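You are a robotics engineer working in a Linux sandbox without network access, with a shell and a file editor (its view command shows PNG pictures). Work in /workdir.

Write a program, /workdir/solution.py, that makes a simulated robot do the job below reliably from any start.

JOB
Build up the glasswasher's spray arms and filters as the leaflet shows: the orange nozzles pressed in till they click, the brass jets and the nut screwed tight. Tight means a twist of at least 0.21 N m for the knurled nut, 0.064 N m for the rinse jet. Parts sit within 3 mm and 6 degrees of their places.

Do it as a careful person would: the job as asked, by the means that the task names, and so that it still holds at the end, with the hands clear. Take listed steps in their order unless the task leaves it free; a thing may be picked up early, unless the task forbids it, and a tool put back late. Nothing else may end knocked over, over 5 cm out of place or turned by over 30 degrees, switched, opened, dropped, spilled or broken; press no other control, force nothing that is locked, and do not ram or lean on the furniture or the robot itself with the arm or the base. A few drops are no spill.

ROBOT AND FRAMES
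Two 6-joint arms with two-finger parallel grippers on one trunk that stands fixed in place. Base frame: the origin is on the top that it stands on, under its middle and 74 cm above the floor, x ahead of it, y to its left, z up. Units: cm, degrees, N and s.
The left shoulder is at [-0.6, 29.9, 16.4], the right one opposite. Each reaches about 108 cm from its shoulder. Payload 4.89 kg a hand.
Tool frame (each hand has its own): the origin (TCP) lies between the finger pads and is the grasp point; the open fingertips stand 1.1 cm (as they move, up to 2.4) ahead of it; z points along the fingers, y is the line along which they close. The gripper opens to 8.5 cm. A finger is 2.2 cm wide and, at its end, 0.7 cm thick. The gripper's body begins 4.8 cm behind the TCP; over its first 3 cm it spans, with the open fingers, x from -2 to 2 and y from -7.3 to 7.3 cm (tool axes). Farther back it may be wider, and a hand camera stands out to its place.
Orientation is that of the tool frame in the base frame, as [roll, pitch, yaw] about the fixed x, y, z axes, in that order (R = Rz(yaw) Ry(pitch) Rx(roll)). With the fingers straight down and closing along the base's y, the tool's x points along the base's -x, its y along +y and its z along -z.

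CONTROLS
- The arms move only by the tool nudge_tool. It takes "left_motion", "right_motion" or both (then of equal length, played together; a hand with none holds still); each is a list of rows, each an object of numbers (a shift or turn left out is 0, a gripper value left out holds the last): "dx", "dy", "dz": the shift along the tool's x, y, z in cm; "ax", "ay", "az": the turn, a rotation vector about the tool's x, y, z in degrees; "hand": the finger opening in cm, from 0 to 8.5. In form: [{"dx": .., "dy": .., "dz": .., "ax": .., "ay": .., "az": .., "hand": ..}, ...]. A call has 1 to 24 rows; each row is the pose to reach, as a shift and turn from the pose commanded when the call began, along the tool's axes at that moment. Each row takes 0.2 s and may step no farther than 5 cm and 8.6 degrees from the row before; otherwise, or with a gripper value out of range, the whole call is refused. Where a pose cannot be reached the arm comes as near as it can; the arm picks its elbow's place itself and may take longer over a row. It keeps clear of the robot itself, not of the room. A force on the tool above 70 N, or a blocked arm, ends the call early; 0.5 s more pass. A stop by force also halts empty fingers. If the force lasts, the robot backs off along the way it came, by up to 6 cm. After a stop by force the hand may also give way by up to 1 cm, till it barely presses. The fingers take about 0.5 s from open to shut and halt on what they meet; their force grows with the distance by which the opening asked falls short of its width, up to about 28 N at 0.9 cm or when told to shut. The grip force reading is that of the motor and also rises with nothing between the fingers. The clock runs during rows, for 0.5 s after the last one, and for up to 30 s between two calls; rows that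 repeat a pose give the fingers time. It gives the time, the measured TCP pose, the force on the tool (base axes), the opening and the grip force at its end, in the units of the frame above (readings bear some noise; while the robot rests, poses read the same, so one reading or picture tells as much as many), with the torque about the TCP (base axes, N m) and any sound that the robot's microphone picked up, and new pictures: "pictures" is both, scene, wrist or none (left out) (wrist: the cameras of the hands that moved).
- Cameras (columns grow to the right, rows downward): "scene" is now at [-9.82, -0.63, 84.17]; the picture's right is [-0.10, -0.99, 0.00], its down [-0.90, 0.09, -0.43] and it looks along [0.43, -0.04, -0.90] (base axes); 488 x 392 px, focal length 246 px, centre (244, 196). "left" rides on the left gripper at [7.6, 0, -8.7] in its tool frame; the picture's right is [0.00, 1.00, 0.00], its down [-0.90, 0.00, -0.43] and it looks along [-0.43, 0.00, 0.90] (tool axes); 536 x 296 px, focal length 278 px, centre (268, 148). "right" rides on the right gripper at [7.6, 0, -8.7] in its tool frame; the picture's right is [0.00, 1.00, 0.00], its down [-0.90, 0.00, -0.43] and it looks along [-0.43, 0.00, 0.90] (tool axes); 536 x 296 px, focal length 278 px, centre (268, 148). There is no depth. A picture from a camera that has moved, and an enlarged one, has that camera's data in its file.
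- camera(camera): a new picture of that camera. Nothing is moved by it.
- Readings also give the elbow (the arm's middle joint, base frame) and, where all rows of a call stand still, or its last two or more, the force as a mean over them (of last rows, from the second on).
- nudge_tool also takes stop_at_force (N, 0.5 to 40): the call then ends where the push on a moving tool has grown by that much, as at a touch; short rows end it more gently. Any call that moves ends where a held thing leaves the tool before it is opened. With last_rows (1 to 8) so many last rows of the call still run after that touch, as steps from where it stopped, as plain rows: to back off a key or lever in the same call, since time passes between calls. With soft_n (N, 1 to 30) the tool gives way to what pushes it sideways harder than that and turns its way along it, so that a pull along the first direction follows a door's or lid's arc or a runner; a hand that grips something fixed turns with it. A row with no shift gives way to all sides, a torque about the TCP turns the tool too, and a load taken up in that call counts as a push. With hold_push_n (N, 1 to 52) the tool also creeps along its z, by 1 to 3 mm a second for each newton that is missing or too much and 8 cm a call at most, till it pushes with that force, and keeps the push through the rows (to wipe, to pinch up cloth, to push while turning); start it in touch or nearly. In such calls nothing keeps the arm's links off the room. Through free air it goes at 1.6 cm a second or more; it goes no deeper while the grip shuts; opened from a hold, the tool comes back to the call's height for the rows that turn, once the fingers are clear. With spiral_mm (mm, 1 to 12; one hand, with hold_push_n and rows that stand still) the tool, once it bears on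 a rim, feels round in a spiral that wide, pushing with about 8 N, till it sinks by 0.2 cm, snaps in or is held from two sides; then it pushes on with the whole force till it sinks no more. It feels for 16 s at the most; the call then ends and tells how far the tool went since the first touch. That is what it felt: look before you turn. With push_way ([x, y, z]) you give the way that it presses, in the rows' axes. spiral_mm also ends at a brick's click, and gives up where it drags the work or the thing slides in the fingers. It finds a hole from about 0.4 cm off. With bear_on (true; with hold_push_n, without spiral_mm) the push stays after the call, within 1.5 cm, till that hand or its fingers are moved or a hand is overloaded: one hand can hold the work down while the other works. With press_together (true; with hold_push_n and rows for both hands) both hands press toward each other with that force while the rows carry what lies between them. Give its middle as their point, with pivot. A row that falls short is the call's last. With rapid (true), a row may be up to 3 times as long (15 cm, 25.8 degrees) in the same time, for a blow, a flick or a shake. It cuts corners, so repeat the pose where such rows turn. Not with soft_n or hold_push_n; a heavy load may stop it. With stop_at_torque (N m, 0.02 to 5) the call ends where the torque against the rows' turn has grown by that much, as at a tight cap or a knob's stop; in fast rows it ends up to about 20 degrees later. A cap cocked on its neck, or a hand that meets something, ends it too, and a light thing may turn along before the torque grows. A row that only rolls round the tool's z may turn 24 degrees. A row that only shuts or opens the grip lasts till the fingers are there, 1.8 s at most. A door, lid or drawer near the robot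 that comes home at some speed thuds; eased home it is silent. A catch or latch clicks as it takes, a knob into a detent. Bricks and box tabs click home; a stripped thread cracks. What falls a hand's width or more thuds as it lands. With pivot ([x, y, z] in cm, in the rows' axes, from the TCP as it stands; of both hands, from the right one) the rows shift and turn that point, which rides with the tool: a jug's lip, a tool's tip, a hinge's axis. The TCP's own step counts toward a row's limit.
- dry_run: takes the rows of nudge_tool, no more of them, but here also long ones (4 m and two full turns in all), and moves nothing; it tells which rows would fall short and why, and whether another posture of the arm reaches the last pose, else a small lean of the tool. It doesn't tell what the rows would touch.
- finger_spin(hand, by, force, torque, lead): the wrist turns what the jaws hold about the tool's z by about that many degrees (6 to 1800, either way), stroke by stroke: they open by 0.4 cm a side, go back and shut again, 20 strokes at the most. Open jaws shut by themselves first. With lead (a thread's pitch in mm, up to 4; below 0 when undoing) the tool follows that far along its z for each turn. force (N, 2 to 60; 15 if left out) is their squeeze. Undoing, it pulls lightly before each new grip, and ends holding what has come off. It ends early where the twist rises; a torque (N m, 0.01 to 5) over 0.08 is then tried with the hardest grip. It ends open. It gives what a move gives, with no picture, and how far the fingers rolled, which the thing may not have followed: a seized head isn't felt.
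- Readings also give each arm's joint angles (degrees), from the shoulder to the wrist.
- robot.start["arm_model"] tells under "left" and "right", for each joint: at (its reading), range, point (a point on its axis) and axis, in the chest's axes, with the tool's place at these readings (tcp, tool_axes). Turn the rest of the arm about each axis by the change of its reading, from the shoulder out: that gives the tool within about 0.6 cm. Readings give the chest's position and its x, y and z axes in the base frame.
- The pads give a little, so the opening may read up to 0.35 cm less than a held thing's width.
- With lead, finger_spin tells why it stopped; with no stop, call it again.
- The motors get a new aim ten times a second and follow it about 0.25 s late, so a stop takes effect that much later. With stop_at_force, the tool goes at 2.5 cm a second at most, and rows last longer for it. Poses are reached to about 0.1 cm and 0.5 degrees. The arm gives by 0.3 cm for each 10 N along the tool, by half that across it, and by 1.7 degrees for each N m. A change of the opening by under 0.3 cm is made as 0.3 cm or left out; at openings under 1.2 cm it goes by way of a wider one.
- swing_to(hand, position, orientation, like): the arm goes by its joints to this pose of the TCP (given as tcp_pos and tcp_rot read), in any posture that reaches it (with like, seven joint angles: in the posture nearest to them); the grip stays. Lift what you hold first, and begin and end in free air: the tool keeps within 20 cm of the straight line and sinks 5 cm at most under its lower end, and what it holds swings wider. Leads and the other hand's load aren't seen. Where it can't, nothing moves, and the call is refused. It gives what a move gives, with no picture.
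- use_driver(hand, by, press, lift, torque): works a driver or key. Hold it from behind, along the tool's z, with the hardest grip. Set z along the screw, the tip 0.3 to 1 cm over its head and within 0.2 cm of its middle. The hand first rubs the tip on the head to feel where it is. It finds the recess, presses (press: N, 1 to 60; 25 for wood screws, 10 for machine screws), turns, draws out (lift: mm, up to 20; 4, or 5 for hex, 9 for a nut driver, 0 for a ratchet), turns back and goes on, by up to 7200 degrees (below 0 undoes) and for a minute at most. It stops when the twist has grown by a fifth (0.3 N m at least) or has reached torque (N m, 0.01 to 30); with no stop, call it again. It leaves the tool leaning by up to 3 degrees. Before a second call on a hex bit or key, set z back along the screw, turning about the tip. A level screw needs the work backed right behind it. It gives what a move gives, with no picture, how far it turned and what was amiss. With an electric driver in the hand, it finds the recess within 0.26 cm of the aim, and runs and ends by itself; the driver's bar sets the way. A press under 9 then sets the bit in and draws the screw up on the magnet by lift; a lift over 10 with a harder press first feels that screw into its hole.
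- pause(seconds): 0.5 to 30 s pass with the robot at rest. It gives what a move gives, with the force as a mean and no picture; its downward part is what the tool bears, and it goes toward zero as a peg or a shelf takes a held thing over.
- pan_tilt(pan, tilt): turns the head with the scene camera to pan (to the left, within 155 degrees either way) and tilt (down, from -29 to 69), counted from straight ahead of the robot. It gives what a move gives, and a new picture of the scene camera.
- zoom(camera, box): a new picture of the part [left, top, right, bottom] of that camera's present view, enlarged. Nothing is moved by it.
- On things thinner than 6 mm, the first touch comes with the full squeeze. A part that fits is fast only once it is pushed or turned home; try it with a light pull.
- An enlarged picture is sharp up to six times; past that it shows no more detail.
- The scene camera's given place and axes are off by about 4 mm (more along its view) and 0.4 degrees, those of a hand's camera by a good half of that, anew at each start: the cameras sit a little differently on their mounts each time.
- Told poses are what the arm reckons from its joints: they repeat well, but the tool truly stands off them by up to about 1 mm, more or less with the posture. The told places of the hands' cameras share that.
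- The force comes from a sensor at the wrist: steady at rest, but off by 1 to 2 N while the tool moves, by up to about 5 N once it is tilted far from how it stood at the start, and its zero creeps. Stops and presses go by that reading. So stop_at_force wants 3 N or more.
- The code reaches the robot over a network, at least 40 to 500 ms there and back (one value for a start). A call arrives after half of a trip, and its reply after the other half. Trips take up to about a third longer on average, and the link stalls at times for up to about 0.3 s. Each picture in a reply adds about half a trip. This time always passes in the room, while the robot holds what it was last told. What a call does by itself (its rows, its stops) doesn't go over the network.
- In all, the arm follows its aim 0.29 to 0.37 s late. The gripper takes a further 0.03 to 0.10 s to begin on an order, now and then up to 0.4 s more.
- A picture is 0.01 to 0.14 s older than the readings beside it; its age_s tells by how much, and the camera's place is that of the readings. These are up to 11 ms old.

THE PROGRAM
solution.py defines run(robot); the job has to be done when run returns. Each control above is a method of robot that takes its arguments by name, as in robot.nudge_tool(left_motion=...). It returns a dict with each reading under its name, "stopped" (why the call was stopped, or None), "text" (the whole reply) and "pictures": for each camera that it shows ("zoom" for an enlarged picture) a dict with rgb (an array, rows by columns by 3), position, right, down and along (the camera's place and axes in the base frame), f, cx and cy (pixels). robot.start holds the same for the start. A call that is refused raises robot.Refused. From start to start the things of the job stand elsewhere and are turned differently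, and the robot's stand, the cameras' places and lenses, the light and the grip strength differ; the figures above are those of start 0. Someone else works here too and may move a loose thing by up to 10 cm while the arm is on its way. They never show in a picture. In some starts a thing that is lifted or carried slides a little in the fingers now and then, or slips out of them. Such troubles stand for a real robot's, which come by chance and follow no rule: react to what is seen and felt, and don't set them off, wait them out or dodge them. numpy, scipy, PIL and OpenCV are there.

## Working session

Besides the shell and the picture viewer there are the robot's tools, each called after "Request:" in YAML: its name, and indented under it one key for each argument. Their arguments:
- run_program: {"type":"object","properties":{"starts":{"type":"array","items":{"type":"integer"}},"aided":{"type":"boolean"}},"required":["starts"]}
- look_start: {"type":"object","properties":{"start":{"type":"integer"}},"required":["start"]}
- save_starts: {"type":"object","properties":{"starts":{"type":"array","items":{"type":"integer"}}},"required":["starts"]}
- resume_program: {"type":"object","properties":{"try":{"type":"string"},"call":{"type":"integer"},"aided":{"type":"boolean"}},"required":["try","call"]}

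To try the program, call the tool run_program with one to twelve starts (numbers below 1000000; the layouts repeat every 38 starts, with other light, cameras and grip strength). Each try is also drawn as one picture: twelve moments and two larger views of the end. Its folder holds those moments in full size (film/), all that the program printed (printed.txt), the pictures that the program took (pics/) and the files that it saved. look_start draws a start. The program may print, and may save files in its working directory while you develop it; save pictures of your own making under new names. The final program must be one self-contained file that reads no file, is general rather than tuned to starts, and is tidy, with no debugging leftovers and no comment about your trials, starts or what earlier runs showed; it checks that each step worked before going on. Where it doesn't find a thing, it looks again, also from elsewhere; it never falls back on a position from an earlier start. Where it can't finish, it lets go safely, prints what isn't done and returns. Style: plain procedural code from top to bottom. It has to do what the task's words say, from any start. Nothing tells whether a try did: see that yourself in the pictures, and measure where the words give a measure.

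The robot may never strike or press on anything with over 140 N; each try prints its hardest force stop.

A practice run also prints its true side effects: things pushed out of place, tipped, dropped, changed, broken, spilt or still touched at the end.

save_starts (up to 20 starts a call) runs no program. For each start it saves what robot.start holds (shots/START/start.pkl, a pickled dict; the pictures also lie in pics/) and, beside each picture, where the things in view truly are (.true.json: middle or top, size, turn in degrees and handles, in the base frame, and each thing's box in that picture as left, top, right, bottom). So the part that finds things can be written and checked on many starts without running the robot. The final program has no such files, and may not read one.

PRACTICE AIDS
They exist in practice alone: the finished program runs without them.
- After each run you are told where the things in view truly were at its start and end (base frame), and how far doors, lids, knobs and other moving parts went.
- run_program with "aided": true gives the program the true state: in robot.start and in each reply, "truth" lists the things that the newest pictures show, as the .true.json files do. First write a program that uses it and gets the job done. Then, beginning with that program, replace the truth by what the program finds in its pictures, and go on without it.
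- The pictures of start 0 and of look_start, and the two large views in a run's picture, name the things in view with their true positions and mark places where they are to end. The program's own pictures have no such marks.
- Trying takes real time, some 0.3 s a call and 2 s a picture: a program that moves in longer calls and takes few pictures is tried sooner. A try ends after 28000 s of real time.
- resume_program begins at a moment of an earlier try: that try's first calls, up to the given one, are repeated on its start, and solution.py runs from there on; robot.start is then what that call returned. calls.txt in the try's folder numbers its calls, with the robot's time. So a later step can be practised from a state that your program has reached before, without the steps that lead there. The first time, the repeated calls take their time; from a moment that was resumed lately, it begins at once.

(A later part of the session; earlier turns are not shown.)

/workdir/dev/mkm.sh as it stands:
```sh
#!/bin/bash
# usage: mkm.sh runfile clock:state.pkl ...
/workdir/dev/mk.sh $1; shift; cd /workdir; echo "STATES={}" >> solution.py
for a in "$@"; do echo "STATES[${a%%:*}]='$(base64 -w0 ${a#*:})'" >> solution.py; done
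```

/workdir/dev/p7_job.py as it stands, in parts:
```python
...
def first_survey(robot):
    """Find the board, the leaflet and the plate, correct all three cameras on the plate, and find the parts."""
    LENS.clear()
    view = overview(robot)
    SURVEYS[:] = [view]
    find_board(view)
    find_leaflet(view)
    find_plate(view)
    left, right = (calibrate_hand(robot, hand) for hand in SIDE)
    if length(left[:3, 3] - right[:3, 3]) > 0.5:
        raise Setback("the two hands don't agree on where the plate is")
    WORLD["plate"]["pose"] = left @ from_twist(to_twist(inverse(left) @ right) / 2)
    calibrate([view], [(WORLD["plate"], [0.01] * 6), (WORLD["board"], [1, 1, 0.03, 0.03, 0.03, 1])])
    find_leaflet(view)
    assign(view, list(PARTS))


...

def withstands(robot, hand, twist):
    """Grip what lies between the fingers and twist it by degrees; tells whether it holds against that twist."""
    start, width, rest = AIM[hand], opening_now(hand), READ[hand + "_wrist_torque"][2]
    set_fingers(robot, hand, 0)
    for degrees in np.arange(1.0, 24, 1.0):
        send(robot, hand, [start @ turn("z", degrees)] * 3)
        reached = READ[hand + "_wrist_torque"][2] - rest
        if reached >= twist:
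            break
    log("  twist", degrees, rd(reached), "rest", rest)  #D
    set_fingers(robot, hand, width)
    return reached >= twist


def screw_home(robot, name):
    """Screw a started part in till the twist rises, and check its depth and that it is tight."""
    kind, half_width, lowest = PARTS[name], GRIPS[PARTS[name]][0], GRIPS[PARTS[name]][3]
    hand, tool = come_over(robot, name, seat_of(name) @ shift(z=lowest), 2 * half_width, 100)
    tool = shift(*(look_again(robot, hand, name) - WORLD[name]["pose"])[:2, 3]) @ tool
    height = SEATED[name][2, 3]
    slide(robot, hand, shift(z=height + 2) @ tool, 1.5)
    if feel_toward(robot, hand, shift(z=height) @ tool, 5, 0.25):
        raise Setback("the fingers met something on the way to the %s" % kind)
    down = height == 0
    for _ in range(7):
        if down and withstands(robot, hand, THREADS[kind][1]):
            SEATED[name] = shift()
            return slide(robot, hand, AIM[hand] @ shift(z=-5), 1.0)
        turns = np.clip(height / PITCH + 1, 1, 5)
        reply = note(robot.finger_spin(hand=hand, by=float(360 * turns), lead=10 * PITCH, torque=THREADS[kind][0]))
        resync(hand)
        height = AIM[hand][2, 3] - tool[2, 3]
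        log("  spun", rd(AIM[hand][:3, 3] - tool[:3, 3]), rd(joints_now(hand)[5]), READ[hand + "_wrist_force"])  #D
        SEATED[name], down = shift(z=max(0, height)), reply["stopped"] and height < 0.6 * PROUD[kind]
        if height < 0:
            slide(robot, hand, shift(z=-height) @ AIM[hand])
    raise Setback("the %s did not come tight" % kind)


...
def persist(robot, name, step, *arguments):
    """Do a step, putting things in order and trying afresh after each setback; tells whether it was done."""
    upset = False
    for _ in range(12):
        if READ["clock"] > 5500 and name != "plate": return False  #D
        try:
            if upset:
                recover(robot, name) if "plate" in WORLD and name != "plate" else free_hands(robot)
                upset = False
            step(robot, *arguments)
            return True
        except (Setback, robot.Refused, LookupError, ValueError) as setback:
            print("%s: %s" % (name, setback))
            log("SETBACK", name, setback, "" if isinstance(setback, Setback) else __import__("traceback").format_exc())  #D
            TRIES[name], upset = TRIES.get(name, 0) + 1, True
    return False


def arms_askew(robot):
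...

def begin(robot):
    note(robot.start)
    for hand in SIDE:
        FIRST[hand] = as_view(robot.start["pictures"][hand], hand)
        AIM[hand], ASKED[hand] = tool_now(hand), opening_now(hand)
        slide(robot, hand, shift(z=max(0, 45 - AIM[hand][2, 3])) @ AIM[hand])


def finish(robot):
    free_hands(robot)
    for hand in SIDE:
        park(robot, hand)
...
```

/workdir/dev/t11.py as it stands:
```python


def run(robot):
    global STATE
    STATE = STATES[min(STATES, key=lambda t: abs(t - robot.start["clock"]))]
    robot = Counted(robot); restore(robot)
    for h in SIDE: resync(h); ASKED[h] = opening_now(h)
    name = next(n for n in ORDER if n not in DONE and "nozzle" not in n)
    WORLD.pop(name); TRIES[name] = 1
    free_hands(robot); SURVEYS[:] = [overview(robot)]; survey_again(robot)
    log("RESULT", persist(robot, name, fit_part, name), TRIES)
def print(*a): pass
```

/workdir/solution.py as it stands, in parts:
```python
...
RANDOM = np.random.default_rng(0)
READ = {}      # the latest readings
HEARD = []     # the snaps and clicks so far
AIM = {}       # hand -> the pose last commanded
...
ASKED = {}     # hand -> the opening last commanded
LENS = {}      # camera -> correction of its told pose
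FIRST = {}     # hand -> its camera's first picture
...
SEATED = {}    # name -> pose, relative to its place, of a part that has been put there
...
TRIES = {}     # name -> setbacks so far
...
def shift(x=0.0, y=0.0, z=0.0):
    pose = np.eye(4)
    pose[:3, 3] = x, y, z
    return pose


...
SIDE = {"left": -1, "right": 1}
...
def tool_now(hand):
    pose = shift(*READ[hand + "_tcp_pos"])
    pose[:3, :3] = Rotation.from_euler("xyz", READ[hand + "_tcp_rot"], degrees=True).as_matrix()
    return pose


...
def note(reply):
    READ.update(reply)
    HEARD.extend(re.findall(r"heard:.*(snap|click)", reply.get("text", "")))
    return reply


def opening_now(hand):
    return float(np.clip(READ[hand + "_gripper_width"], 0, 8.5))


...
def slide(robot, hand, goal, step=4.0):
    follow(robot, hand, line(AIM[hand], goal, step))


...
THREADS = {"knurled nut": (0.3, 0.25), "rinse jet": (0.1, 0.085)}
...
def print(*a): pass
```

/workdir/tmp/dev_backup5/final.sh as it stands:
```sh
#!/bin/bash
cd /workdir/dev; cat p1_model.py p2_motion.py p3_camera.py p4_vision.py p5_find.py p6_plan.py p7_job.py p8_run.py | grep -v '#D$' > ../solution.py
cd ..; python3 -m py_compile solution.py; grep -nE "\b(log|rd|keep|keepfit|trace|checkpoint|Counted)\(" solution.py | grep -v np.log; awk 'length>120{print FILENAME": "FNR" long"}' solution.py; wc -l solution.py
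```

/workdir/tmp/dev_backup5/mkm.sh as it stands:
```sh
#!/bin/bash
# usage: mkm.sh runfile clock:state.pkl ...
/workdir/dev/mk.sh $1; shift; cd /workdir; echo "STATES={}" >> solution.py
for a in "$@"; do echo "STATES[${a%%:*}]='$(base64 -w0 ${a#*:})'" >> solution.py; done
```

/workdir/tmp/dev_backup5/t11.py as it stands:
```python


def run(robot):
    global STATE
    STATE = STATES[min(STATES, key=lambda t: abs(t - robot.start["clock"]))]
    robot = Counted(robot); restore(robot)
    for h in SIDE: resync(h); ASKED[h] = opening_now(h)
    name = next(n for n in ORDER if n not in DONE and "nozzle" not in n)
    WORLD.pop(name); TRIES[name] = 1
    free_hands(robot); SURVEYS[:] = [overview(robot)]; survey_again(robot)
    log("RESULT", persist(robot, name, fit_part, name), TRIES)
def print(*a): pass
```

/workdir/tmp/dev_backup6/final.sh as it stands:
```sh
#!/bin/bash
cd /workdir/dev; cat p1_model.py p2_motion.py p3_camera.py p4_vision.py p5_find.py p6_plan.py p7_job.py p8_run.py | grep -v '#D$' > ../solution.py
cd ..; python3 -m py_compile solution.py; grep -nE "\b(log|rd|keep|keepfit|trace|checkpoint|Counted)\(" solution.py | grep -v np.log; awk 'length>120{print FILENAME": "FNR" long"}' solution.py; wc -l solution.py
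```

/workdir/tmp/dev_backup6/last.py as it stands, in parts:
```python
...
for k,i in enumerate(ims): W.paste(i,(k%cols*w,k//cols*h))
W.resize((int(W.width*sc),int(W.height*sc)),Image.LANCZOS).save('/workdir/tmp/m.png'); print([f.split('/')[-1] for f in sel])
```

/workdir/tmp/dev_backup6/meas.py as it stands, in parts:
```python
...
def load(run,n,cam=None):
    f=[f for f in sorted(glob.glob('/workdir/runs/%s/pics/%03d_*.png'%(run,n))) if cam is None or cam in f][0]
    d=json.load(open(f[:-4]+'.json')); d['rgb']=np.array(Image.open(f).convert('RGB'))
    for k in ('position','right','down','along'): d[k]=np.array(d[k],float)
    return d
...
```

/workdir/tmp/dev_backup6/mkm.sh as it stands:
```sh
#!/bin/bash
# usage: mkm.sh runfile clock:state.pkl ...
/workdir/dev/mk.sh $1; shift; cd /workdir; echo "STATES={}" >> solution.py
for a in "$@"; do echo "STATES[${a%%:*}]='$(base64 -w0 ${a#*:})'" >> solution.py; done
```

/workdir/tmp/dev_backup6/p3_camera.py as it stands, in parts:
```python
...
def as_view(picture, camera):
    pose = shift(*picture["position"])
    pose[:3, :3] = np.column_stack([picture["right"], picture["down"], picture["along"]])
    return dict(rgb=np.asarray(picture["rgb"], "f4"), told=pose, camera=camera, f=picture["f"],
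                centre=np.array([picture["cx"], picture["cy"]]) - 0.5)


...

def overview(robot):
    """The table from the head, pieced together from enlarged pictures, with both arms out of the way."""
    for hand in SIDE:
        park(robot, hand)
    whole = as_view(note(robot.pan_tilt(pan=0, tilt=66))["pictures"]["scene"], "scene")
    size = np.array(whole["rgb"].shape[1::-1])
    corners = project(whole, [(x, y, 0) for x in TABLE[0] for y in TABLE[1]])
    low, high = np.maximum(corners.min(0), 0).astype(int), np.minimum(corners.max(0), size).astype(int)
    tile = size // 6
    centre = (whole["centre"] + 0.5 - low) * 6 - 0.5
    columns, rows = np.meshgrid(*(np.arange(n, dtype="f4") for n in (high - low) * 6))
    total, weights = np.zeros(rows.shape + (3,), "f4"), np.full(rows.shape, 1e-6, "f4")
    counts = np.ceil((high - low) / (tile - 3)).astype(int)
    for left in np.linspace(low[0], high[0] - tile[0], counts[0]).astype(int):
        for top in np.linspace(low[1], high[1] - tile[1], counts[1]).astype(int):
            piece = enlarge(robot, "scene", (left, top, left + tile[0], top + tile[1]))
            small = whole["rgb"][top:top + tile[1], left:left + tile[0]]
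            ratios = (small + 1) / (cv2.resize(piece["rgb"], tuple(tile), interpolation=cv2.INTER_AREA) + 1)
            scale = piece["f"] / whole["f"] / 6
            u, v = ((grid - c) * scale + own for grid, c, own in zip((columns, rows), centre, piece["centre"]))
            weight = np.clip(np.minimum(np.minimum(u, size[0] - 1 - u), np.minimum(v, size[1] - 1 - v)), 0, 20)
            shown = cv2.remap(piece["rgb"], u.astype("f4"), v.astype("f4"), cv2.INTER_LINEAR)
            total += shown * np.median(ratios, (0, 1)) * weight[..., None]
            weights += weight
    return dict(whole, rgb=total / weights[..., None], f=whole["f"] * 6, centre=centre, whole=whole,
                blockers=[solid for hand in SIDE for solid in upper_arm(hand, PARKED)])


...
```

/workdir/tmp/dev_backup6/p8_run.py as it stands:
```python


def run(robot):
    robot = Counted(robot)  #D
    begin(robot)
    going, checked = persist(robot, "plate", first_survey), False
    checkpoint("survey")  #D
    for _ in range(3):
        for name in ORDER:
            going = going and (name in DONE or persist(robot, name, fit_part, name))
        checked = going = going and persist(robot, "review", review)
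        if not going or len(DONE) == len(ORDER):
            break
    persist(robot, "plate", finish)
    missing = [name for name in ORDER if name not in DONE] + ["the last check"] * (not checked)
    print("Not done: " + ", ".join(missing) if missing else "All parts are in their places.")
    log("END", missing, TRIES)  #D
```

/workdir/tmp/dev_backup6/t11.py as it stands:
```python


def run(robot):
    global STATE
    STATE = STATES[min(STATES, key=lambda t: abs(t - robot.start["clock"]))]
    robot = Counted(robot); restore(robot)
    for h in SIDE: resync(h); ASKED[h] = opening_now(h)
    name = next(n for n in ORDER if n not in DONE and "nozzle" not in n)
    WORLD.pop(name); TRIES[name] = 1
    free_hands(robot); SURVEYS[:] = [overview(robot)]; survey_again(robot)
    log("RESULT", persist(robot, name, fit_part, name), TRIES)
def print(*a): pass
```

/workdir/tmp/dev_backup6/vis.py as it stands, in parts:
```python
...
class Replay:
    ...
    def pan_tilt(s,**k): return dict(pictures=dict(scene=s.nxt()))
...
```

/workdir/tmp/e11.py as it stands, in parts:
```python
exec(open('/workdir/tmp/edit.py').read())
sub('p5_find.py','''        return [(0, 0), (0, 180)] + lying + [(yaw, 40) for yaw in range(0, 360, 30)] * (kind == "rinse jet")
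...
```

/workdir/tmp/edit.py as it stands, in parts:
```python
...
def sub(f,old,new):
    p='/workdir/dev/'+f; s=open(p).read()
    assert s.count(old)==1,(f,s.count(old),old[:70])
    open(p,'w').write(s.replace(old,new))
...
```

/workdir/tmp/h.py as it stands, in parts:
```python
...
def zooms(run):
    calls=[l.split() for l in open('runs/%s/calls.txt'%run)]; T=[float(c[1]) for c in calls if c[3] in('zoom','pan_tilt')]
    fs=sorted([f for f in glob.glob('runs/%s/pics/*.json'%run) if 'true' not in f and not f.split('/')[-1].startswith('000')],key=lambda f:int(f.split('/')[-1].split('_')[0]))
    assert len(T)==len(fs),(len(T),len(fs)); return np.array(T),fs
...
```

```bash
cd /workdir; sed -i 's/ and "nozzle" not in n//; s/WORLD.pop(name);/WORLD.pop(name, None);/' dev/t11.py; dev/mkm.sh t11.py 556.7:runs/043_start38/state_188.pkl 2508.6:runs/043_start45/state_943.pkl 1952.7:runs/043_start53/state_806.pkl; tail -c 300 solution.py | head -c 100
```

```text
B0dXJuIGFib3V0IHRoZSB0b29sJ3MgeiBvZpRdlChHQGGAAAAAAABHwGkAAAAAAABljC9yaWdodCBqb2ludHMgYWxsb3cgYSB0dX
```

Request:
resume_program:
  try: "043_start38"
  call: 204
  aided: true

```text
start 38: the program ran to its end; ended at 767 s after 76 calls; force stops 0; side effects: none; picture: runs/044_start38/film.png
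truly, at the start (base frame, cm): sump plate middle [30.9, 2.5, 8.9], turned -90.0 degrees; overflow pipe middle [41.7, -17.8, 5.7], turned -95.0 degrees; bearing ring middle [27.7, -29.2, 1.7], turned -12.0 degrees; wash arm middle [27.6, 20.1, 2.4], turned 179.0 degrees; spacer sleeve middle [37.0, -37.4, 1.1], turned -79.0 degrees; rinse arm middle [40.1, 31.5, 2.2], turned 5.0 degrees; thrust washer middle [53.2, -29.4, 0.5], turned 111.0 degrees; knurled nut middle [16.9, -18.7, 2.2], turned 53.0 degrees; spray arm leaflet middle [56.4, 1.0, 13.3], turned -90.0 degrees; blue parts board middle [30.5, 1.0, 1.4], turned -90.0 degrees
truly, at the end (base frame, cm): sump plate middle [30.9, 2.5, 8.9], turned -90.0 degrees; filter cup middle [25.8, 12.1, 4.9], turned -93.0 degrees; fine sieve middle [25.8, 12.1, 5.5], turned -31.0 degrees; overflow pipe middle [24.3, -9.0, 7.5], turned -65.0 degrees; bearing ring middle [30.9, 2.5, 7.1], turned 33.0 degrees; wash arm middle [30.9, 2.5, 8.8], turned -90.0 degrees; spacer sleeve middle [37.0, -37.4, 1.1], turned -79.0 degrees; rinse arm middle [40.1, 31.5, 2.2], turned 5.0 degrees; thrust washer middle [53.2, -29.4, 0.5], turned 111.0 degrees; knurled nut middle [16.9, -18.7, 2.2], turned 53.0 degrees; wash nozzle middle [15.3, -3.0, 0.8], turned 36.0 degrees; wash nozzle middle [9.6, 3.2, 0.8], turned 7.0 degrees; wash nozzle middle [9.7, -5.1, 0.8], turned 81.0 degrees; wash nozzle middle [10.2, 15.8, 0.8], turned -56.0 degrees; blue parts board middle [30.5, 1.0, 1.4], turned -90.0 degrees; spray arm leaflet middle [56.4, 1.0, 13.3], turned -90.0 degrees
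truly, parts that move: pizza box inner wall turns from 90 (shut) to 0 (open) degrees: 0 at the start, 0 to 0 on the way, 0 at the end; pizza box wall top turns from 90 (shut) to 0 (open) degrees: 0 at the start, 0 to 0 on the way, 0 at the end
```

```bash
cd /workdir; cut -c1-200 runs/044_start38/log.txt | head -40
```

```text
[564] resync left [-0.15, -0.1, -0.18, 0.0, 0.3, -0.2]
[577] survey plate [-0.01, -0.0, -0.0, -0.0, -0.0, -0.13] 0.84
[577] survey {'wash arm': [31.4, 21.8, 2.9, 0.77], 'spacer sleeve': [37.0, -37.5, 1.1, 0.89], 'rinse arm': [40.1, 31.4, 2.2, 0.9], 'thrust washer': [53.2, -29.5, 0.5, 0.98], 'knurled nut': [16.9, -18.
[627] located wash arm [30.35, 21.5, 2.69] 90.0 0.88
[627] PLAN wash arm right [31.5, -27.65, 2.25] lean 45.0 slant 0.0 45.0 spare 1.2 cost 2.45 width 2.4
[640] again [0.02, 0.0, 0.02, -0.08, -0.05, 0.0] 0.96
[647]   shut 2.4
[674] set down 0.03
[695] located wash arm [31.67, -27.43, 2.39] 0.0 0.99
[695] PLAN wash arm right final lean 0.0 slant 30.0 30.0 spare 1.2 cost 3.64 width 3.0
[712] again [-0.06, -0.01, 0.0, -0.01, 0.02, 0.03] 1.0
[720]   shut 3.0
[735] hold [0.03, 0.04, -0.04, -0.15, -0.28, 0.2] 0.92
[735] refit plate [-0.08, -0.022, 0.0] [-0.0, -0.0, 0.04] 0.75
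[735] refit plate [-0.0, -0.065, 0.0] [-0.0, 0.0, -0.01] 0.82
[761]   at [0.003, 0.011, 0.022] [-0.7, 1.0, -0.1]
[766] in place? wash arm [0.02, -0.03, 0.0, 0.13, -0.35, -0.2] 0.92
[766] == CHECKPOINT 264 wash arm
[766] RESULT True {'fine sieve': 1, 'wash arm': 1}
```

Request:
resume_program:
  try: "043_start45"
  call: 959
  aided: true

```text
start 45: the program ran to its end; ended at 2887 s after 105 calls; force stops 0; side effects: none; picture: runs/045_start45/film.png
truly, at the start (base frame, cm): sump plate middle [33.3, -4.0, 8.9], turned -90.0 degrees; filter cup middle [34.2, -38.6, 3.1], turned -175.0 degrees; fine sieve middle [46.9, -33.1, 2.1], turned -6.0 degrees; overflow pipe middle [39.5, -21.8, 5.7], turned -90.0 degrees; bearing ring middle [32.5, -24.8, 1.7], turned 56.0 degrees; wash arm middle [30.5, 16.5, 2.4], turned 0.0 degrees; spacer sleeve middle [38.2, -44.8, 1.1], turned 177.0 degrees; rinse arm middle [30.5, 24.0, 2.2], turned 0.0 degrees; thrust washer middle [56.7, -40.9, 0.5], turned -3.0 degrees; knurled nut middle [15.3, -21.4, 1.2], turned 50.0 degrees; spray arm leaflet middle [56.4, -1.4, 13.3], turned -89.0 degrees; blue parts board middle [30.5, -4.0, 1.4], turned -90.0 degrees
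truly, at the end (base frame, cm): sump plate middle [33.3, -4.0, 8.9], turned -90.0 degrees; filter cup middle [28.0, 5.4, 4.9], turned -160.0 degrees; fine sieve middle [28.1, 5.4, 5.5], turned 83.0 degrees; overflow pipe middle [26.7, -15.5, 7.5], turned -76.0 degrees; wash arm middle [33.2, -4.1, 8.8], turned -90.0 degrees; spacer sleeve middle [33.2, -4.0, 11.1], turned -168.0 degrees; rinse arm middle [33.3, -4.0, 13.2], turned -1.0 degrees; thrust washer middle [33.2, -4.1, 14.6], turned 56.0 degrees; knurled nut middle [33.3, -4.0, 16.1], turned -37.0 degrees; wash nozzle middle [33.2, 0.4, 9.6], turned 56.0 degrees; wash nozzle middle [33.3, -8.6, 9.5], turned 34.0 degrees; wash nozzle middle [33.3, -14.7, 9.4], turned 50.0 degrees; wash nozzle middle [33.2, 3.5, 9.5], turned 132.0 degrees; wash nozzle middle [33.2, 6.6, 9.4], turned 37.0 degrees; wash nozzle middle [33.3, -11.7, 9.5], turned -178.0 degrees; blue parts board middle [30.5, -4.0, 1.4], turned -90.0 degrees
truly, parts that move: pizza box inner wall turns from 90 (shut) to 0 (open) degrees: 0 at the start, 0 to 0 on the way, 0 at the end
```

Request:
resume_program:
  try: "043_start53"
  call: 806
  aided: true

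```text
start 53: the program ran to its end; ended at 2294 s after 144 calls; force stops 0; side effects: none; picture: runs/046_start53/film.png
truly, at the start (base frame, cm): sump plate middle [33.3, 1.0, 8.9], turned -90.0 degrees; filter cup middle [39.0, -25.1, 3.1], turned 98.0 degrees; fine sieve middle [28.8, -38.5, 2.1], turned -12.0 degrees; overflow pipe middle [39.5, -16.8, 5.7], turned -90.0 degrees; bearing ring middle [32.3, -18.5, 1.7], turned -90.0 degrees; wash arm middle [30.5, 21.5, 2.4], turned 0.0 degrees; spacer sleeve middle [46.7, -25.5, 1.1], turned -39.0 degrees; rinse arm middle [31.7, 30.5, 2.2], turned 21.0 degrees; knurled nut middle [22.1, -25.2, 2.2], turned -164.0 degrees; spray arm leaflet middle [56.4, 1.0, 13.3], turned -90.0 degrees; blue parts board middle [30.5, 1.0, 1.4], turned -90.0 degrees
truly, at the end (base frame, cm): sump plate middle [33.3, 1.0, 8.9], turned -90.0 degrees; filter cup middle [28.1, 10.5, 4.9], turned 125.0 degrees; fine sieve middle [28.1, 10.5, 5.5], turned 72.0 degrees; overflow pipe middle [26.7, -10.5, 7.5], turned -84.0 degrees; bearing ring middle [33.3, 1.0, 7.1], turned -75.0 degrees; wash arm middle [33.3, 1.0, 8.8], turned -91.0 degrees; spacer sleeve middle [46.7, -25.5, 1.1], turned -39.0 degrees; rinse arm middle [31.7, 30.5, 2.2], turned 21.0 degrees; thrust washer middle [21.8, -35.7, 1.2], turned 147.0 degrees; knurled nut middle [22.1, -25.2, 2.2], turned -164.0 degrees; wash nozzle middle [33.4, 8.6, 9.5], turned 15.0 degrees; wash nozzle middle [33.1, -9.7, 9.5], turned -155.0 degrees; wash nozzle middle [33.1, -6.6, 9.5], turned -147.0 degrees; wash nozzle middle [33.4, 5.5, 9.5], turned -160.0 degrees; wash nozzle middle [33.2, -3.5, 9.5], turned 92.0 degrees; wash nozzle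 middle [33.5, 11.7, 9.5], turned 10.0 degrees
```

```bash
cd /workdir; cut -c1-200 runs/045_start45/log.txt | head -40; cut -c1-200 runs/046_start53/log.txt | head -40
```

```text
[2516] resync left [-0.19, 0.16, 0.06, -0.2, -0.0, 0.5]
[2524] survey plate [-0.03, 0.04, -0.0, -0.0, 0.0, 0.02] 0.92
[2524] survey {'knurled nut': [22.4, -20.0, 2.1, 0.81], 'rinse jet 1': [10.9, -4.4, 1.0, 0.98], 'rinse jet 2': [15.3, -11.2, 1.0, 0.96], 'rinse jet 3': [12.4, 0.8, 0.9, 0.89], 'rinse jet 4': [10.2, -2
[2542] resync left [-0.23, 0.07, -0.25, 0.2, -0.1, -0.3]
[2547] located knurled nut [22.27, -20.04, 2.14] 180.0 0.87
[2547] PLAN knurled nut left [39.82, 16.98, 2.75] lean 90.0 slant 50.0 40.0 spare 1.2 cost 6.97 width 3.12
[2556] again [0.02, 0.11, -0.0, 0.01, 0.03, 0.02] 0.76
[2563]   shut 3.08
[2588] set down -0.02
[2606] located knurled nut [38.9, 16.49, 2.75] 90.0 0.76
[2606] PLAN knurled nut left [22.5, 24.0, 1.19] lean 0.0 slant 30.0 60.0 spare 1.2 cost 3.68 width 3.12
[2612] again [-0.0, -0.0, -0.06, 0.04, -0.0, 0.0] 0.86
[2619]   shut 3.08
[2630] hold [-0.1, -0.03, -0.14, 0.27, 0.3, 0.0] 0.92
[2639] set down -0.07
[2659] located knurled nut [22.64, 24.01, 2.14] 0.0 0.89
[2659] PLAN knurled nut right final lean 0.0 slant 0.0 0.0 spare 1.2 cost 0.78 width 3.12
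[2665] again [0.04, 0.02, -0.0, -0.01, 0.04, -0.01] 0.87
[2672]   shut 3.08
[2680] hold [0.01, 0.02, -0.08, -0.17, 0.12, -0.0] 0.89
[2680] refit plate [0.006, 0.034, -0.0] [0.0, 0.0, 0.11] 0.91
[2680] refit plate [-0.011, -0.018, 0.0] [-0.0, 0.0, -0.0] 0.93
[2688]   line up [0.005, -0.009]
[2694]   at [0.006, 0.019, 0.631] [-1.4, 2.0, -0.5]
[2695]   thread taken True 0 0.01 [-0.9, 0.7, -0.4]
[2700] in place? knurled nut [-0.01, -0.01, -0.0, -0.03, 0.04, -0.0] 0.91
[2705] again [0.01, 0.0, -0.01, -0.08, 0.04, 0.01] 0.89
[2710]     finger_spin {'hand': 'right', 'by': 1800.0, 'lead': 1.25, 'torque': 0.3} ['fingers rolled: 1070.0', 'strokes: 7']
[2777]   spun [-0.01, -0.03, 0.45] 147.2 [-0.8, 0.9, -0.9]
[2777]     finger_spin {'hand': 'right', 'by': 1656.8953855985922, 'lead': 1.25, 'torque': 0.3} ['fingers rolled: 900.0', 'strokes: 6']
[2842]   spun [-0.01, 0.01, 0.2] 146.8 [-1.4, 1.2, 0.1]
[2842]     finger_spin {'hand': 'right', 'by': 936.8953855985922, 'lead': 1.25, 'torque': 0.3} ['fingers rolled: 298.0', 'strokes: 4', 'stopped: the twist at the wrist rose to the torque asked for']
[2879]   spun [-0.01, 0.01, 0.11] 28.9 [-0.9, 0.4, -0.4]
[2883]   twist 1.0 0.3 rest 0.04
[2887] == CHECKPOINT 1048 knurled nut
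[2887] RESULT True {'wash arm': 1, 'wash nozzle 1': 2, 'wash nozzle 3': 1, 'wash nozzle 4': 1, 'wash nozzle 5': 1, 'wash nozzle 6': 1, 'knurled nut': 1}
[1967] survey plate [-0.04, 0.02, -0.0, -0.0, 0.0, 0.07] 0.85
[1967] survey {'spacer sleeve': [46.8, -25.5, 1.1, 0.91], 'rinse arm': [31.7, 30.5, 2.2, 0.97], 'thrust washer': [21.8, -35.8, 1.3, 0.94], 'knurled nut': [22.2, -25.3, 2.1, 0.96], 'wash nozzle 6': Non
[2064] located wash nozzle 6 [35.06, -6.9, 5.4] 90.0 0.85
[2083] located wash nozzle 6 [35.07, -6.9, 5.4] 90.0 0.85
[2083] PLAN wash nozzle 6 left [36.11, -33.22, 1.99] lean 90.0 slant 15.0 15.0 spare 1.2 cost 18.21 width 2.34
[2103] again hidden
[2109]   shut 1.44
[2128] set down 0.06
[2139] located wash nozzle 6 [35.84, -32.74, 1.99] 90.0 0.93
[2139] PLAN wash nozzle 6 left [18.0, -30.0, 2.09] lean 0.0 slant 30.0 60.0 spare 1.2 cost 5.63 width 1.6
[2147] again [-0.0, 0.01, -0.14, 0.07, 0.01, -0.0] 0.91
[2154]   shut 1.55
[2166] hold [0.13, -0.02, 0.17, 0.3, -0.03, 0.0] 0.86
[2174] set down 0.11
[2194] located wash nozzle 6 [18.09, -29.96, 2.34] 0.0 0.92
[2194] PLAN wash nozzle 6 left final lean 0.0 slant 20.0 20.0 spare 1.2 cost 3.03 width 1.6
[2201] again [-0.01, -0.09, 0.01, 0.08, -0.02, -0.0] 0.92
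[2208]   shut 1.55
[2220] hold [-0.04, 0.08, 0.14, 0.28, 0.45, 0.0] 0.91
[2220] refit plate [-0.061, -0.036, 0.0] [-0.0, -0.0, -0.01] 0.76
[2220] refit wash arm [-0.247, -0.025, 0.004] [0.08, 0.02, 1.62] 0.8
[2220] refit wash arm [-0.014, 0.004, 0.003] [0.0, -0.01, -0.0] 0.87
[2229]   line up [-0.009, -0.007]
[2246]   worked 0.90:-0 0.76:-1 0.68:-0 0.60:3 0.56:5 0.51:8 
[2252] hold [-0.05, 0.01, -0.03, 0.09, -0.15, 0.0] 0.94
[2252] refit plate [0.031, -0.011, -0.0] [-0.0, 0.0, -0.07] 0.81
[2252] refit wash arm [0.29, -0.015, 0.007] [0.02, -0.03, -1.25] 0.85
[2252] refit wash arm [0.034, -0.016, 0.004] [-0.0, -0.01, -0.01] 0.81
[2259]   line up [-0.019, 0.007]
[2288]    send left 10 None {} |  ['heard: snap']
[2288]   worked 0.94:-0 0.78:0 0.63:0 0.51:1 0.40:2 0.28:3 0.15:3 0.03:6 -0.07:6 -0.32:4 snap
[2294] in place? wash nozzle 6 [-0.13, -0.28, 0.04, 0.13, -1.05, 0.0] 0.94
[2294] == CHECKPOINT 950 wash nozzle 6
[2294] RESULT True {'overflow pipe': 1, 'filter cup': 2, 'fine sieve': 1, 'wash nozzle 2': 1, 'wash nozzle 3': 1, 'wash nozzle 4': 1, 'wash nozzle 5': 1, 'wash nozzle 6': 1}
```

```bash
cd /workdir; python - <<'E'
exec(open('tmp/edit.py').read())
sub('p3_camera.py','def overview(robot):','def overview(robot, pan=0.0):')
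sub('p3_camera.py','robot.pan_tilt(pan=0, tilt=66)','robot.pan_tilt(pan=pan, tilt=66)')
sub('p7_job.py','''    LENS.clear()
    view = overview(robot)
''','''    LENS.clear()
    view = overview(robot, RANDOM.uniform(-12, 12) if "plate" in TRIES else 0.0)
''')
sub('p7_job.py','''    upset = False
    for _ in range(12):
        if READ["clock"] > 5500 and name != "plate": return False  #D
''','''    upset, deadline = False, READ["clock"] + 2400
    for _ in range(12):
''')
sub('p7_job.py','''            TRIES[name], upset = TRIES.get(name, 0) + 1, True
''','''            TRIES[name], upset = TRIES.get(name, 0) + 1, True
        if READ["clock"] > deadline:
            break
''')
sub('p7_job.py','''def begin(robot):
    note(robot.start)
    for hand in SIDE:
        FIRST[hand] = as_view(robot.start["pictures"][hand], hand)
        AIM[hand], ASKED[hand] = tool_now(hand), opening_now(hand)
        slide(robot, hand, shift(z=max(0, 45 - AIM[hand][2, 3])) @ AIM[hand])
''','''def begin(robot):
    note(robot.start)
    for hand in SIDE:
        FIRST[hand] = as_view(robot.start["pictures"][hand], hand)
        AIM[hand], ASKED[hand] = tool_now(hand), opening_now(hand)


def raise_hands(robot):
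    for hand in SIDE:
        slide(robot, hand, shift(z=max(0, 45 - AIM[hand][2, 3])) @ AIM[hand])
''')
sub('p8_run.py','''    going, checked = persist(robot, "plate", first_survey), False
''','''    going, checked = persist(robot, "plate", raise_hands) and persist(robot, "plate", first_survey), False
''')
E
dev/final.sh; python -m pyflakes solution.py 2>/dev/null | head; tail -32 solution.py; cp solution.py tmp/final_v3.py; du -sh runs; df -h /workdir | tail -1
```

```text
2093 solution.py
        AIM[hand], ASKED[hand] = tool_now(hand), opening_now(hand)


def raise_hands(robot):
    for hand in SIDE:
        slide(robot, hand, shift(z=max(0, 45 - AIM[hand][2, 3])) @ AIM[hand])


def finish(robot):
    free_hands(robot)
    for hand in SIDE:
        park(robot, hand)


COVERED = ("bearing ring", "spacer sleeve", "thrust washer")
ORDER = (["overflow pipe", "filter cup", "fine sieve", "bearing ring", "wash arm"]
         + ["wash nozzle %d" % i for i in range(1, 7)] + ["spacer sleeve", "rinse arm", "thrust washer", "knurled nut"]
         + ["rinse jet %d" % i for i in range(1, 5)])


def run(robot):
    begin(robot)
    going, checked = persist(robot, "plate", raise_hands) and persist(robot, "plate", first_survey), False
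    for _ in range(3):
        for name in ORDER:
            going = going and (name in DONE or persist(robot, name, fit_part, name))
        checked = going = going and persist(robot, "review", review)
        if not going or len(DONE) == len(ORDER):
            break
    persist(robot, "plate", finish)
    missing = [name for name in ORDER if name not in DONE] + ["the last check"] * (not checked)
    print("Not done: " + ", ".join(missing) if missing else "All parts are in their places.")
7.7G	runs
/dev/vda        252G  9.3G   72G  12% /
```

```bash
cd /workdir; python - <<'E'
exec(open('tmp/edit.py').read())
sub('p7_job.py','''def withstands(robot, hand, twist):
    """Grip what lies between the fingers and twist it by degrees; tells whether it holds against that twist."""''','''def twist_held(robot, hand, twist):
    """Grip what lies between the fingers and turn it by degrees, up to a twist; gives the twist that it held."""''')
sub('p7_job.py','''    return reached >= twist
''','''    return reached
''')
sub('p7_job.py','''        if down and withstands(robot, hand, THREADS[kind][1]):
            SEATED[name] = shift()
''','''        twist = twist_held(robot, hand, THREADS[kind][1]) if down else 0.0
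        if twist >= THREADS[kind][1]:
            print("%s: tight at %.2f N m" % (name, twist))
            SEATED[name] = shift()
''')
sub('p8_run.py','''    print("Not done: " + ", ".join(missing) if missing else "All parts are in their places.")
''','''    print("Clicks heard: %d" % len(HEARD))
    print("Not done: " + ", ".join(missing) if missing else "All parts are in their places.")
''')
E
grep -n withstands dev/p*.py; dev/final.sh; cp solution.py tmp/final_v3.py
```

```text
2096 solution.py
```

Request:
run_program:
  starts: [20,21,22,23,24,25]

```text
start 20: the program ran to its end; ended at 2651 s after 942 calls; force stops 0; side effects: none; picture: runs/047_start20/film.png
truly, at the start (base frame, cm): sump plate middle [33.3, 1.0, 8.9], turned -90.0 degrees; filter cup middle [47.4, -31.4, 1.9], turned -179.0 degrees; fine sieve middle [38.0, -39.7, 2.1], turned 69.0 degrees; overflow pipe middle [39.9, -19.7, 5.7], turned -43.0 degrees; bearing ring middle [40.3, -29.8, 1.7], turned 19.0 degrees; wash arm middle [30.5, 21.5, 2.4], turned 0.0 degrees; spacer sleeve middle [31.0, -31.5, 2.3], turned 175.0 degrees; rinse arm middle [30.5, 29.0, 2.2], turned 0.0 degrees; thrust washer middle [33.7, -16.5, 1.7], turned -66.0 degrees; spray arm leaflet middle [56.4, 1.0, 13.3], turned -90.0 degrees; blue parts board middle [30.5, 1.0, 1.4], turned -90.0 degrees
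truly, at the end (base frame, cm): sump plate middle [33.2, 1.0, 8.9], turned -90.0 degrees; filter cup middle [28.1, 10.6, 4.9], turned -119.0 degrees; fine sieve middle [28.1, 10.6, 5.5], turned 159.0 degrees; overflow pipe middle [26.6, -10.4, 7.5], turned -28.0 degrees; bearing ring middle [33.3, 1.0, 7.1], turned 64.0 degrees; wash arm middle [33.3, 1.0, 8.8], turned -90.0 degrees; spacer sleeve middle [33.2, 1.0, 11.1], turned -170.0 degrees; rinse arm middle [33.2, 1.0, 13.2], turned -1.0 degrees; thrust washer middle [33.2, 1.0, 14.6], turned -36.0 degrees; knurled nut middle [33.2, 1.0, 16.1], turned 147.0 degrees; wash nozzle middle [33.3, -9.7, 9.5], turned -154.0 degrees; wash nozzle middle [33.3, 8.6, 9.6], turned 116.0 degrees; wash nozzle middle [33.3, -6.6, 9.5], turned 5.0 degrees; wash nozzle middle [33.3, -3.5, 9.5], turned 18.0 degrees; wash nozzle middle [33.3, 5.5, 9.5], turned 43.0 degrees; wash nozzle middle [33.2, 11.7, 9.6], turned -26.0 degrees
knurled nut: tight at 0.39 N m
rinse jet 1: tight at 0.09 N m
rinse jet 2: tight at 0.09 N m
rinse jet 3: tight at 0.14 N m
rinse jet 4: tight at 0.11 N m
knurled nut: tight at 0.37 N m
Clicks heard: 6
All parts are in their places.

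start 21: the program ran to its end; ended at 2971 s after 1065 calls; force stops 0; side effects: none; picture: runs/047_start21/film.png
truly, at the start (base frame, cm): sump plate middle [34.9, 6.1, 8.9], turned 93.0 degrees; filter cup middle [28.8, -31.6, 2.6], turned 32.0 degrees; fine sieve middle [32.0, -14.9, 3.3], turned 153.0 degrees; overflow pipe middle [37.6, -12.4, 5.7], turned 176.0 degrees; bearing ring middle [32.8, -21.7, 1.7], turned 36.0 degrees; wash arm middle [30.5, 26.5, 2.4], turned 0.0 degrees; spacer sleeve middle [47.4, -23.0, 1.1], turned -89.0 degrees; rinse arm middle [37.3, 39.6, 2.2], turned 176.0 degrees; knurled nut middle [23.4, -24.2, 2.2], turned 176.0 degrees; spray arm leaflet middle [56.4, 6.0, 13.3], turned -90.0 degrees; blue parts board middle [30.5, 6.0, 1.4], turned -90.0 degrees
truly, at the end (base frame, cm): sump plate middle [34.9, 6.2, 8.9], turned 93.0 degrees; filter cup middle [40.6, -3.0, 4.9], turned 97.0 degrees; fine sieve middle [40.6, -3.0, 5.5], turned 126.0 degrees; overflow pipe middle [40.9, 17.9, 7.5], turned -166.0 degrees; bearing ring middle [34.8, 6.2, 7.1], turned 68.0 degrees; wash arm middle [34.9, 6.2, 8.8], turned 92.0 degrees; spacer sleeve middle [34.9, 6.1, 11.1], turned -56.0 degrees; rinse arm middle [34.9, 6.1, 13.2], turned -178.0 degrees; thrust washer middle [34.8, 6.2, 14.6], turned -130.0 degrees; knurled nut middle [34.9, 6.2, 16.1], turned 131.0 degrees; wash nozzle middle [35.1, -1.4, 9.5], turned -41.0 degrees; wash nozzle middle [35.0, 1.7, 9.5], turned -113.0 degrees; wash nozzle middle [35.2, -4.5, 9.4], turned 135.0 degrees; wash nozzle middle [34.5, 16.8, 9.5], turned 55.0 degrees; wash nozzle middle [34.7, 10.7, 9.5], turned -17.0 degrees; wash nozzle middle [34.6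, 13.7, 9.5], turned -130.0 degrees
truly, parts that move: pizza box inner wall turns from 90 (shut) to 0 (open) degrees: 0 at the start, 0 to 0 on the way, 0 at the end; pizza box wall top turns from 90 (shut) to 0 (open) degrees: 0 at the start, 0 to 0 on the way, 0 at the end
wash arm: the wash arm has moved
wash nozzle 1: the fingers missed the wash nozzle
wash nozzle 2: the fingers did not get round the wash nozzle
wash nozzle 4: the fingers missed the wash nozzle
knurled nut: tight at 0.26 N m
rinse jet 1: tight at 0.09 N m
rinse jet 2: the rinse jet slipped from the fingers
rinse jet 2: tight at 0.09 N m
rinse jet 3: tight at 0.11 N m
rinse jet 4: tight at 0.10 N m
knurled nut: tight at 0.26 N m
Clicks heard: 6
All parts are in their places.

start 22: the program ran to its end; ended at 4446 s after 1494 calls; force stops 0; side effects: none; picture: runs/047_start22/film.png
truly, at the start (base frame, cm): sump plate middle [33.3, 1.0, 8.9], turned -90.0 degrees; filter cup middle [37.7, -36.2, 2.7], turned -29.0 degrees; fine sieve middle [42.9, -26.3, 3.3], turned -1.0 degrees; overflow pipe middle [39.5, -16.8, 5.7], turned -90.0 degrees; bearing ring middle [32.3, -18.5, 1.7], turned -90.0 degrees; wash arm middle [30.5, 21.5, 2.4], turned 0.0 degrees; spacer sleeve middle [28.1, -37.9, 1.6], turned -173.0 degrees; rinse arm middle [30.5, 29.0, 2.2], turned 0.0 degrees; thrust washer middle [51.9, -26.3, 0.5], turned 73.0 degrees; spray arm leaflet middle [56.2, 2.7, 13.3], turned -91.0 degrees; blue parts board middle [30.5, 1.0, 1.4], turned -90.0 degrees
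truly, at the end (base frame, cm): sump plate middle [33.3, 1.0, 8.9], turned -90.0 degrees; filter cup middle [28.1, 10.5, 4.9], turned 44.0 degrees; fine sieve middle [28.2, 10.5, 5.5], turned 44.0 degrees; overflow pipe middle [26.6, -10.4, 7.5], turned -104.0 degrees; bearing ring middle [33.3, 1.0, 7.1], turned -76.0 degrees; wash arm middle [33.2, 1.0, 8.8], turned -90.0 degrees; spacer sleeve middle [33.3, 1.0, 11.1], turned -18.0 degrees; rinse arm middle [33.3, 1.0, 13.2], turned 0.0 degrees; thrust washer middle [33.2, 1.0, 14.6], turned 88.0 degrees; knurled nut middle [33.3, 1.0, 16.1], turned -5.0 degrees; wash nozzle middle [33.2, -3.5, 9.5], turned -94.0 degrees; wash nozzle middle [33.3, 11.7, 9.5], turned 62.0 degrees; wash nozzle middle [33.3, 5.5, 9.5], turned -33.0 degrees; wash nozzle middle [33.2, -6.6, 9.5], turned 0.0 degrees; wash nozzle middle [33.3, 8.6, 9.5], turned 2.0 degrees; rinse jet middle [43.8, 1.0, 14.0], turned 54.0 degrees
wash nozzle 5: the wash nozzle slipped from the fingers
spacer sleeve: the spacer sleeve is not where it was
spacer sleeve: the spacer sleeve is not where it was
spacer sleeve: the spacer sleeve is not where it was
spacer sleeve: the spacer sleeve is not where it was
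spacer sleeve: the spacer sleeve is not where it was
knurled nut: tight at 0.32 N m
rinse jet 1: tight at 0.10 N m
rinse jet 2: tight at 0.10 N m
rinse jet 3: tight at 0.13 N m
rinse jet 4: tight at 0.10 N m
knurled nut: tight at 0.26 N m
Clicks heard: 6
All parts are in their places.

start 23: the program ran to its end; ended at 3109 s after 1122 calls; force stops 0; side effects: none; picture: runs/047_start23/film.png
truly, at the start (base frame, cm): sump plate middle [33.3, 1.0, 8.9], turned -90.0 degrees; filter cup middle [39.5, -30.0, 3.1], turned -90.0 degrees; fine sieve middle [46.5, -34.4, 2.6], turned -100.0 degrees; overflow pipe middle [35.3, -17.4, 5.7], turned -13.0 degrees; wash arm middle [30.5, 21.5, 2.4], turned 0.0 degrees; spacer sleeve middle [30.4, -28.6, 2.3], turned 139.0 degrees; rinse arm middle [30.5, 29.0, 2.2], turned 0.0 degrees; thrust washer middle [53.8, -25.4, 0.5], turned -138.0 degrees; knurled nut middle [17.2, -14.6, 2.2], turned 144.0 degrees; spray arm leaflet middle [56.4, 1.0, 13.3], turned -90.0 degrees; blue parts board middle [30.5, 1.0, 1.4], turned -90.0 degrees
truly, at the end (base frame, cm): sump plate middle [33.3, 1.1, 8.9], turned -90.0 degrees; filter cup middle [28.2, 10.6, 4.9], turned -23.0 degrees; fine sieve middle [28.2, 10.6, 5.5], turned -101.0 degrees; overflow pipe middle [26.7, -10.5, 7.5], turned 0.0 degrees; bearing ring middle [33.3, 1.1, 7.1], turned 51.0 degrees; wash arm middle [33.3, 1.1, 8.8], turned -90.0 degrees; spacer sleeve middle [33.3, 1.1, 11.1], turned 154.0 degrees; rinse arm middle [33.3, 1.1, 13.2], turned 0.0 degrees; thrust washer middle [33.3, 1.0, 14.6], turned -31.0 degrees; knurled nut middle [33.3, 1.1, 16.1], turned 64.0 degrees; wash nozzle middle [33.3, -3.4, 9.5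], turned -116.0 degrees; wash nozzle middle [33.3, 5.6, 9.6], turned -161.0 degrees; wash nozzle middle [33.4, -9.6, 9.5], turned -34.0 degrees; wash nozzle middle [33.2, 11.8, 9.4], turned 87.0 degrees; wash nozzle middle [33.4, -6.5, 9.5], turned 70.0 degrees; wash nozzle middle [33.3, 8.7, 9.5], turned -93.0 degrees
fine sieve: the fingers missed the fine sieve
wash nozzle 1: the fingers missed the wash nozzle
wash nozzle 1: the fingers missed the wash nozzle
wash nozzle 3: the wash nozzle slipped from the fingers
wash nozzle 6: the fingers did not get round the wash nozzle
wash nozzle 6: the fingers did not get round the wash nozzle
knurled nut: tight at 0.26 N m
rinse jet 1: tight at 0.09 N m
rinse jet 2: tight at 0.09 N m
rinse jet 3: tight at 0.10 N m
rinse jet 4: no free way for the left arm
rinse jet 4: no free way for the left arm
rinse jet 4: tight at 0.09 N m
knurled nut: tight at 0.27 N m
Clicks heard: 6
All parts are in their places.

start 24: the program ran to its end; ended at 3146 s after 1102 calls; force stops 0; side effects: none; picture: runs/047_start24/film.png
truly, at the start (base frame, cm): sump plate middle [33.3, 1.0, 8.9], turned -90.0 degrees; filter cup middle [31.5, -26.1, 3.1], turned 21.0 degrees; fine sieve middle [46.4, -35.8, 2.1], turned -46.0 degrees; overflow pipe middle [43.7, -17.9, 5.7], turned 177.0 degrees; bearing ring middle [32.3, -18.5, 1.7], turned -90.0 degrees; wash arm middle [30.5, 21.5, 2.4], turned 0.0 degrees; spacer sleeve middle [32.3, -40.2, 1.1], turned -87.0 degrees; rinse arm middle [36.2, 32.2, 2.2], turned -25.0 degrees; knurled nut middle [16.6, -6.3, 2.2], turned -180.0 degrees; spray arm leaflet middle [56.4, 1.0, 13.3], turned -90.0 degrees; blue parts board middle [30.5, 1.0, 1.4], turned -90.0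 degrees
truly, at the end (base frame, cm): sump plate middle [33.2, 1.0, 8.9], turned -90.0 degrees; filter cup middle [28.1, 10.5, 4.9], turned 64.0 degrees; fine sieve middle [28.1, 10.5, 5.5], turned 58.0 degrees; overflow pipe middle [26.6, -10.5, 7.5], turned -168.0 degrees; bearing ring middle [33.2, 1.0, 7.1], turned -76.0 degrees; wash arm middle [33.2, 1.0, 8.8], turned -90.0 degrees; spacer sleeve middle [33.3, 1.0, 11.1], turned -63.0 degrees; rinse arm middle [33.3, 1.0, 13.2], turned 0.0 degrees; thrust washer middle [33.2, 1.0, 14.6], turned 66.0 degrees; knurled nut middle [33.2, 1.0, 16.1], turned 89.0 degrees; wash nozzle middle [33.2, 11.7, 9.4], turned -146.0 degrees; wash nozzle middle [33.2, 8.6, 9.4], turned -81.0 degrees; wash nozzle middle [33.2, 5.5, 9.5], turned 71.0 degrees; wash nozzle middle [33.3, -3.5, 9.5], turned -87.0 degrees; wash nozzle middle [33.3, -6.6, 9.4], turned -11.0 degrees; rinse jet middle [43.8, 0.9, 14.0], turned -39.0 degrees
filter cup: the filter cup slipped from the fingers
knurled nut: tight at 0.41 N m
rinse jet 1: tight at 0.09 N m
rinse jet 2: tight at 0.09 N m
rinse jet 3: the rinse jet slipped from the fingers
rinse jet 3: tight at 0.10 N m
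rinse jet 4: the rinse jet slipped from the fingers
rinse jet 4: tight at 0.10 N m
knurled nut: tight at 0.31 N m
Clicks heard: 6
All parts are in their places.

start 25: the program ran to its end; ended at 3596 s after 1212 calls; force stops 0; side effects: none; picture: runs/047_start25/film.png
truly, at the start (base frame, cm): sump plate middle [33.3, 1.0, 8.9], turned -90.0 degrees; filter cup middle [40.2, -32.0, 3.1], turned -135.0 degrees; fine sieve middle [33.6, -17.5, 3.3], turned -173.0 degrees; overflow pipe middle [41.1, -18.1, 5.7], turned 60.0 degrees; wash arm middle [32.4, 21.8, 2.4], turned -8.0 degrees; spacer sleeve middle [29.2, -29.7, 2.3], turned -138.0 degrees; rinse arm middle [38.5, 32.4, 2.2], turned -23.0 degrees; thrust washer middle [51.8, -30.4, 0.5], turned 160.0 degrees; knurled nut middle [10.4, -13.9, 1.0], turned 135.0 degrees; spray arm leaflet middle [56.4, 1.0, 13.3], turned -90.0 degrees; blue parts board middle [30.5, 1.0, 1.4], turned -90.0 degrees
truly, at the end (base frame, cm): sump plate middle [33.3, 1.1, 8.9], turned -90.0 degrees; filter cup middle [28.1, 10.6, 4.9], turned -106.0 degrees; fine sieve middle [28.1, 10.6, 5.5], turned -114.0 degrees; overflow pipe middle [26.6, -10.4, 7.5], turned 74.0 degrees; bearing ring middle [33.3, 1.0, 7.1], turned 137.0 degrees; wash arm middle [33.3, 1.1, 8.8], turned -91.0 degrees; spacer sleeve middle [33.2, 1.1, 11.1], turned -122.0 degrees; rinse arm middle [33.3, 1.1, 13.2], turned 0.0 degrees; thrust washer middle [33.2, 1.0, 14.6], turned -152.0 degrees; knurled nut middle [33.3, 1.1, 16.1], turned 52.0 degrees; wash nozzle middle [33.3, 5.6, 9.5], turned 50.0 degrees; wash nozzle middle [33.2, -6.5, 9.4], turned -61.0 degrees; wash nozzle middle [33.4, 11.8, 9.4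], turned 25.0 degrees; wash nozzle middle [33.3, 8.7, 9.5], turned 29.0 degrees; wash nozzle middle [33.2, -3.4, 9.5], turned -167.0 degrees; rinse jet middle [39.1, 1.0, 14.0], turned -19.0 degrees
bearing ring: the bearing ring slipped from the fingers
wash nozzle 3: the fingers missed the wash nozzle
wash nozzle 3: the wash nozzle slipped from the fingers
wash nozzle 5: the fingers missed the wash nozzle
wash nozzle 5: the fingers missed the wash nozzle
wash nozzle 5: the fingers missed the wash nozzle
thrust washer: the thrust washer slipped from the fingers
knurled nut: tight at 0.32 N m
rinse jet 1: tight at 0.11 N m
rinse jet 2: tight at 0.10 N m
rinse jet 3: tight at 0.11 N m
rinse jet 4: tight at 0.10 N m
knurled nut: tight at 0.25 N m
Clicks heard: 6
All parts are in their places.
```

```bash
cd /workdir; ls runs/047_start20 runs/047_start20/film; cat > tmp/ends.py <<'E'
import sys,glob,json,numpy as np,cv2
from PIL import Image
ims=[]
for d in sorted(glob.glob('runs/%s_start*'%sys.argv[1])):
    calls=[l.split() for l in open(d+'/calls.txt')]
    fs=sorted([f for f in glob.glob(d+'/pics/*.json') if 'true' not in f],key=lambda f:int(f.split('/')[-1].split('_')[0]))
    # widest hand pictures late in the run = the look round the finished work
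    late=[(json.load(open(f))['f'],k,f) for k,f in enumerate(fs[-45:])]
    fmin=min(l[0] for l in late); wide=[l[2] for l in late if l[0]<fmin*1.1][-2:]
    for f in wide:
        im=np.array(Image.open(f[:-5]+'.png').convert('RGB')); im=(255*(im/255)**.75).astype('u1'); cv2.putText(im,d[-7:],(4,18),0,.6,(255,255,0),2); ims.append(im)
h=max(i.shape[0] for i in ims); w=max(i.shape[1] for i in ims); cols=3; R=(len(ims)+cols-1)//cols; W=np.zeros((h*R,w*cols,3),'u1')
for k,i in enumerate(ims): W[k//cols*h:k//cols*h+i.shape[0],k%cols*w:k%cols*w+i.shape[1]]=i
Image.fromarray(W).save('tmp/m.png')
E
python tmp/ends.py 047
```

```text
runs/047_start20:
calls.txt
film
film.png
pics
printed.txt
solution.py

runs/047_start20/film:
00_0s.png
01_66s.png
02_148s.png
03_244s.png
04_391s.png
05_615s.png
06_849s.png
07_1108s.png
08_1378s.png
09_1702s.png
10_2164s.png
11_2651s.png
```

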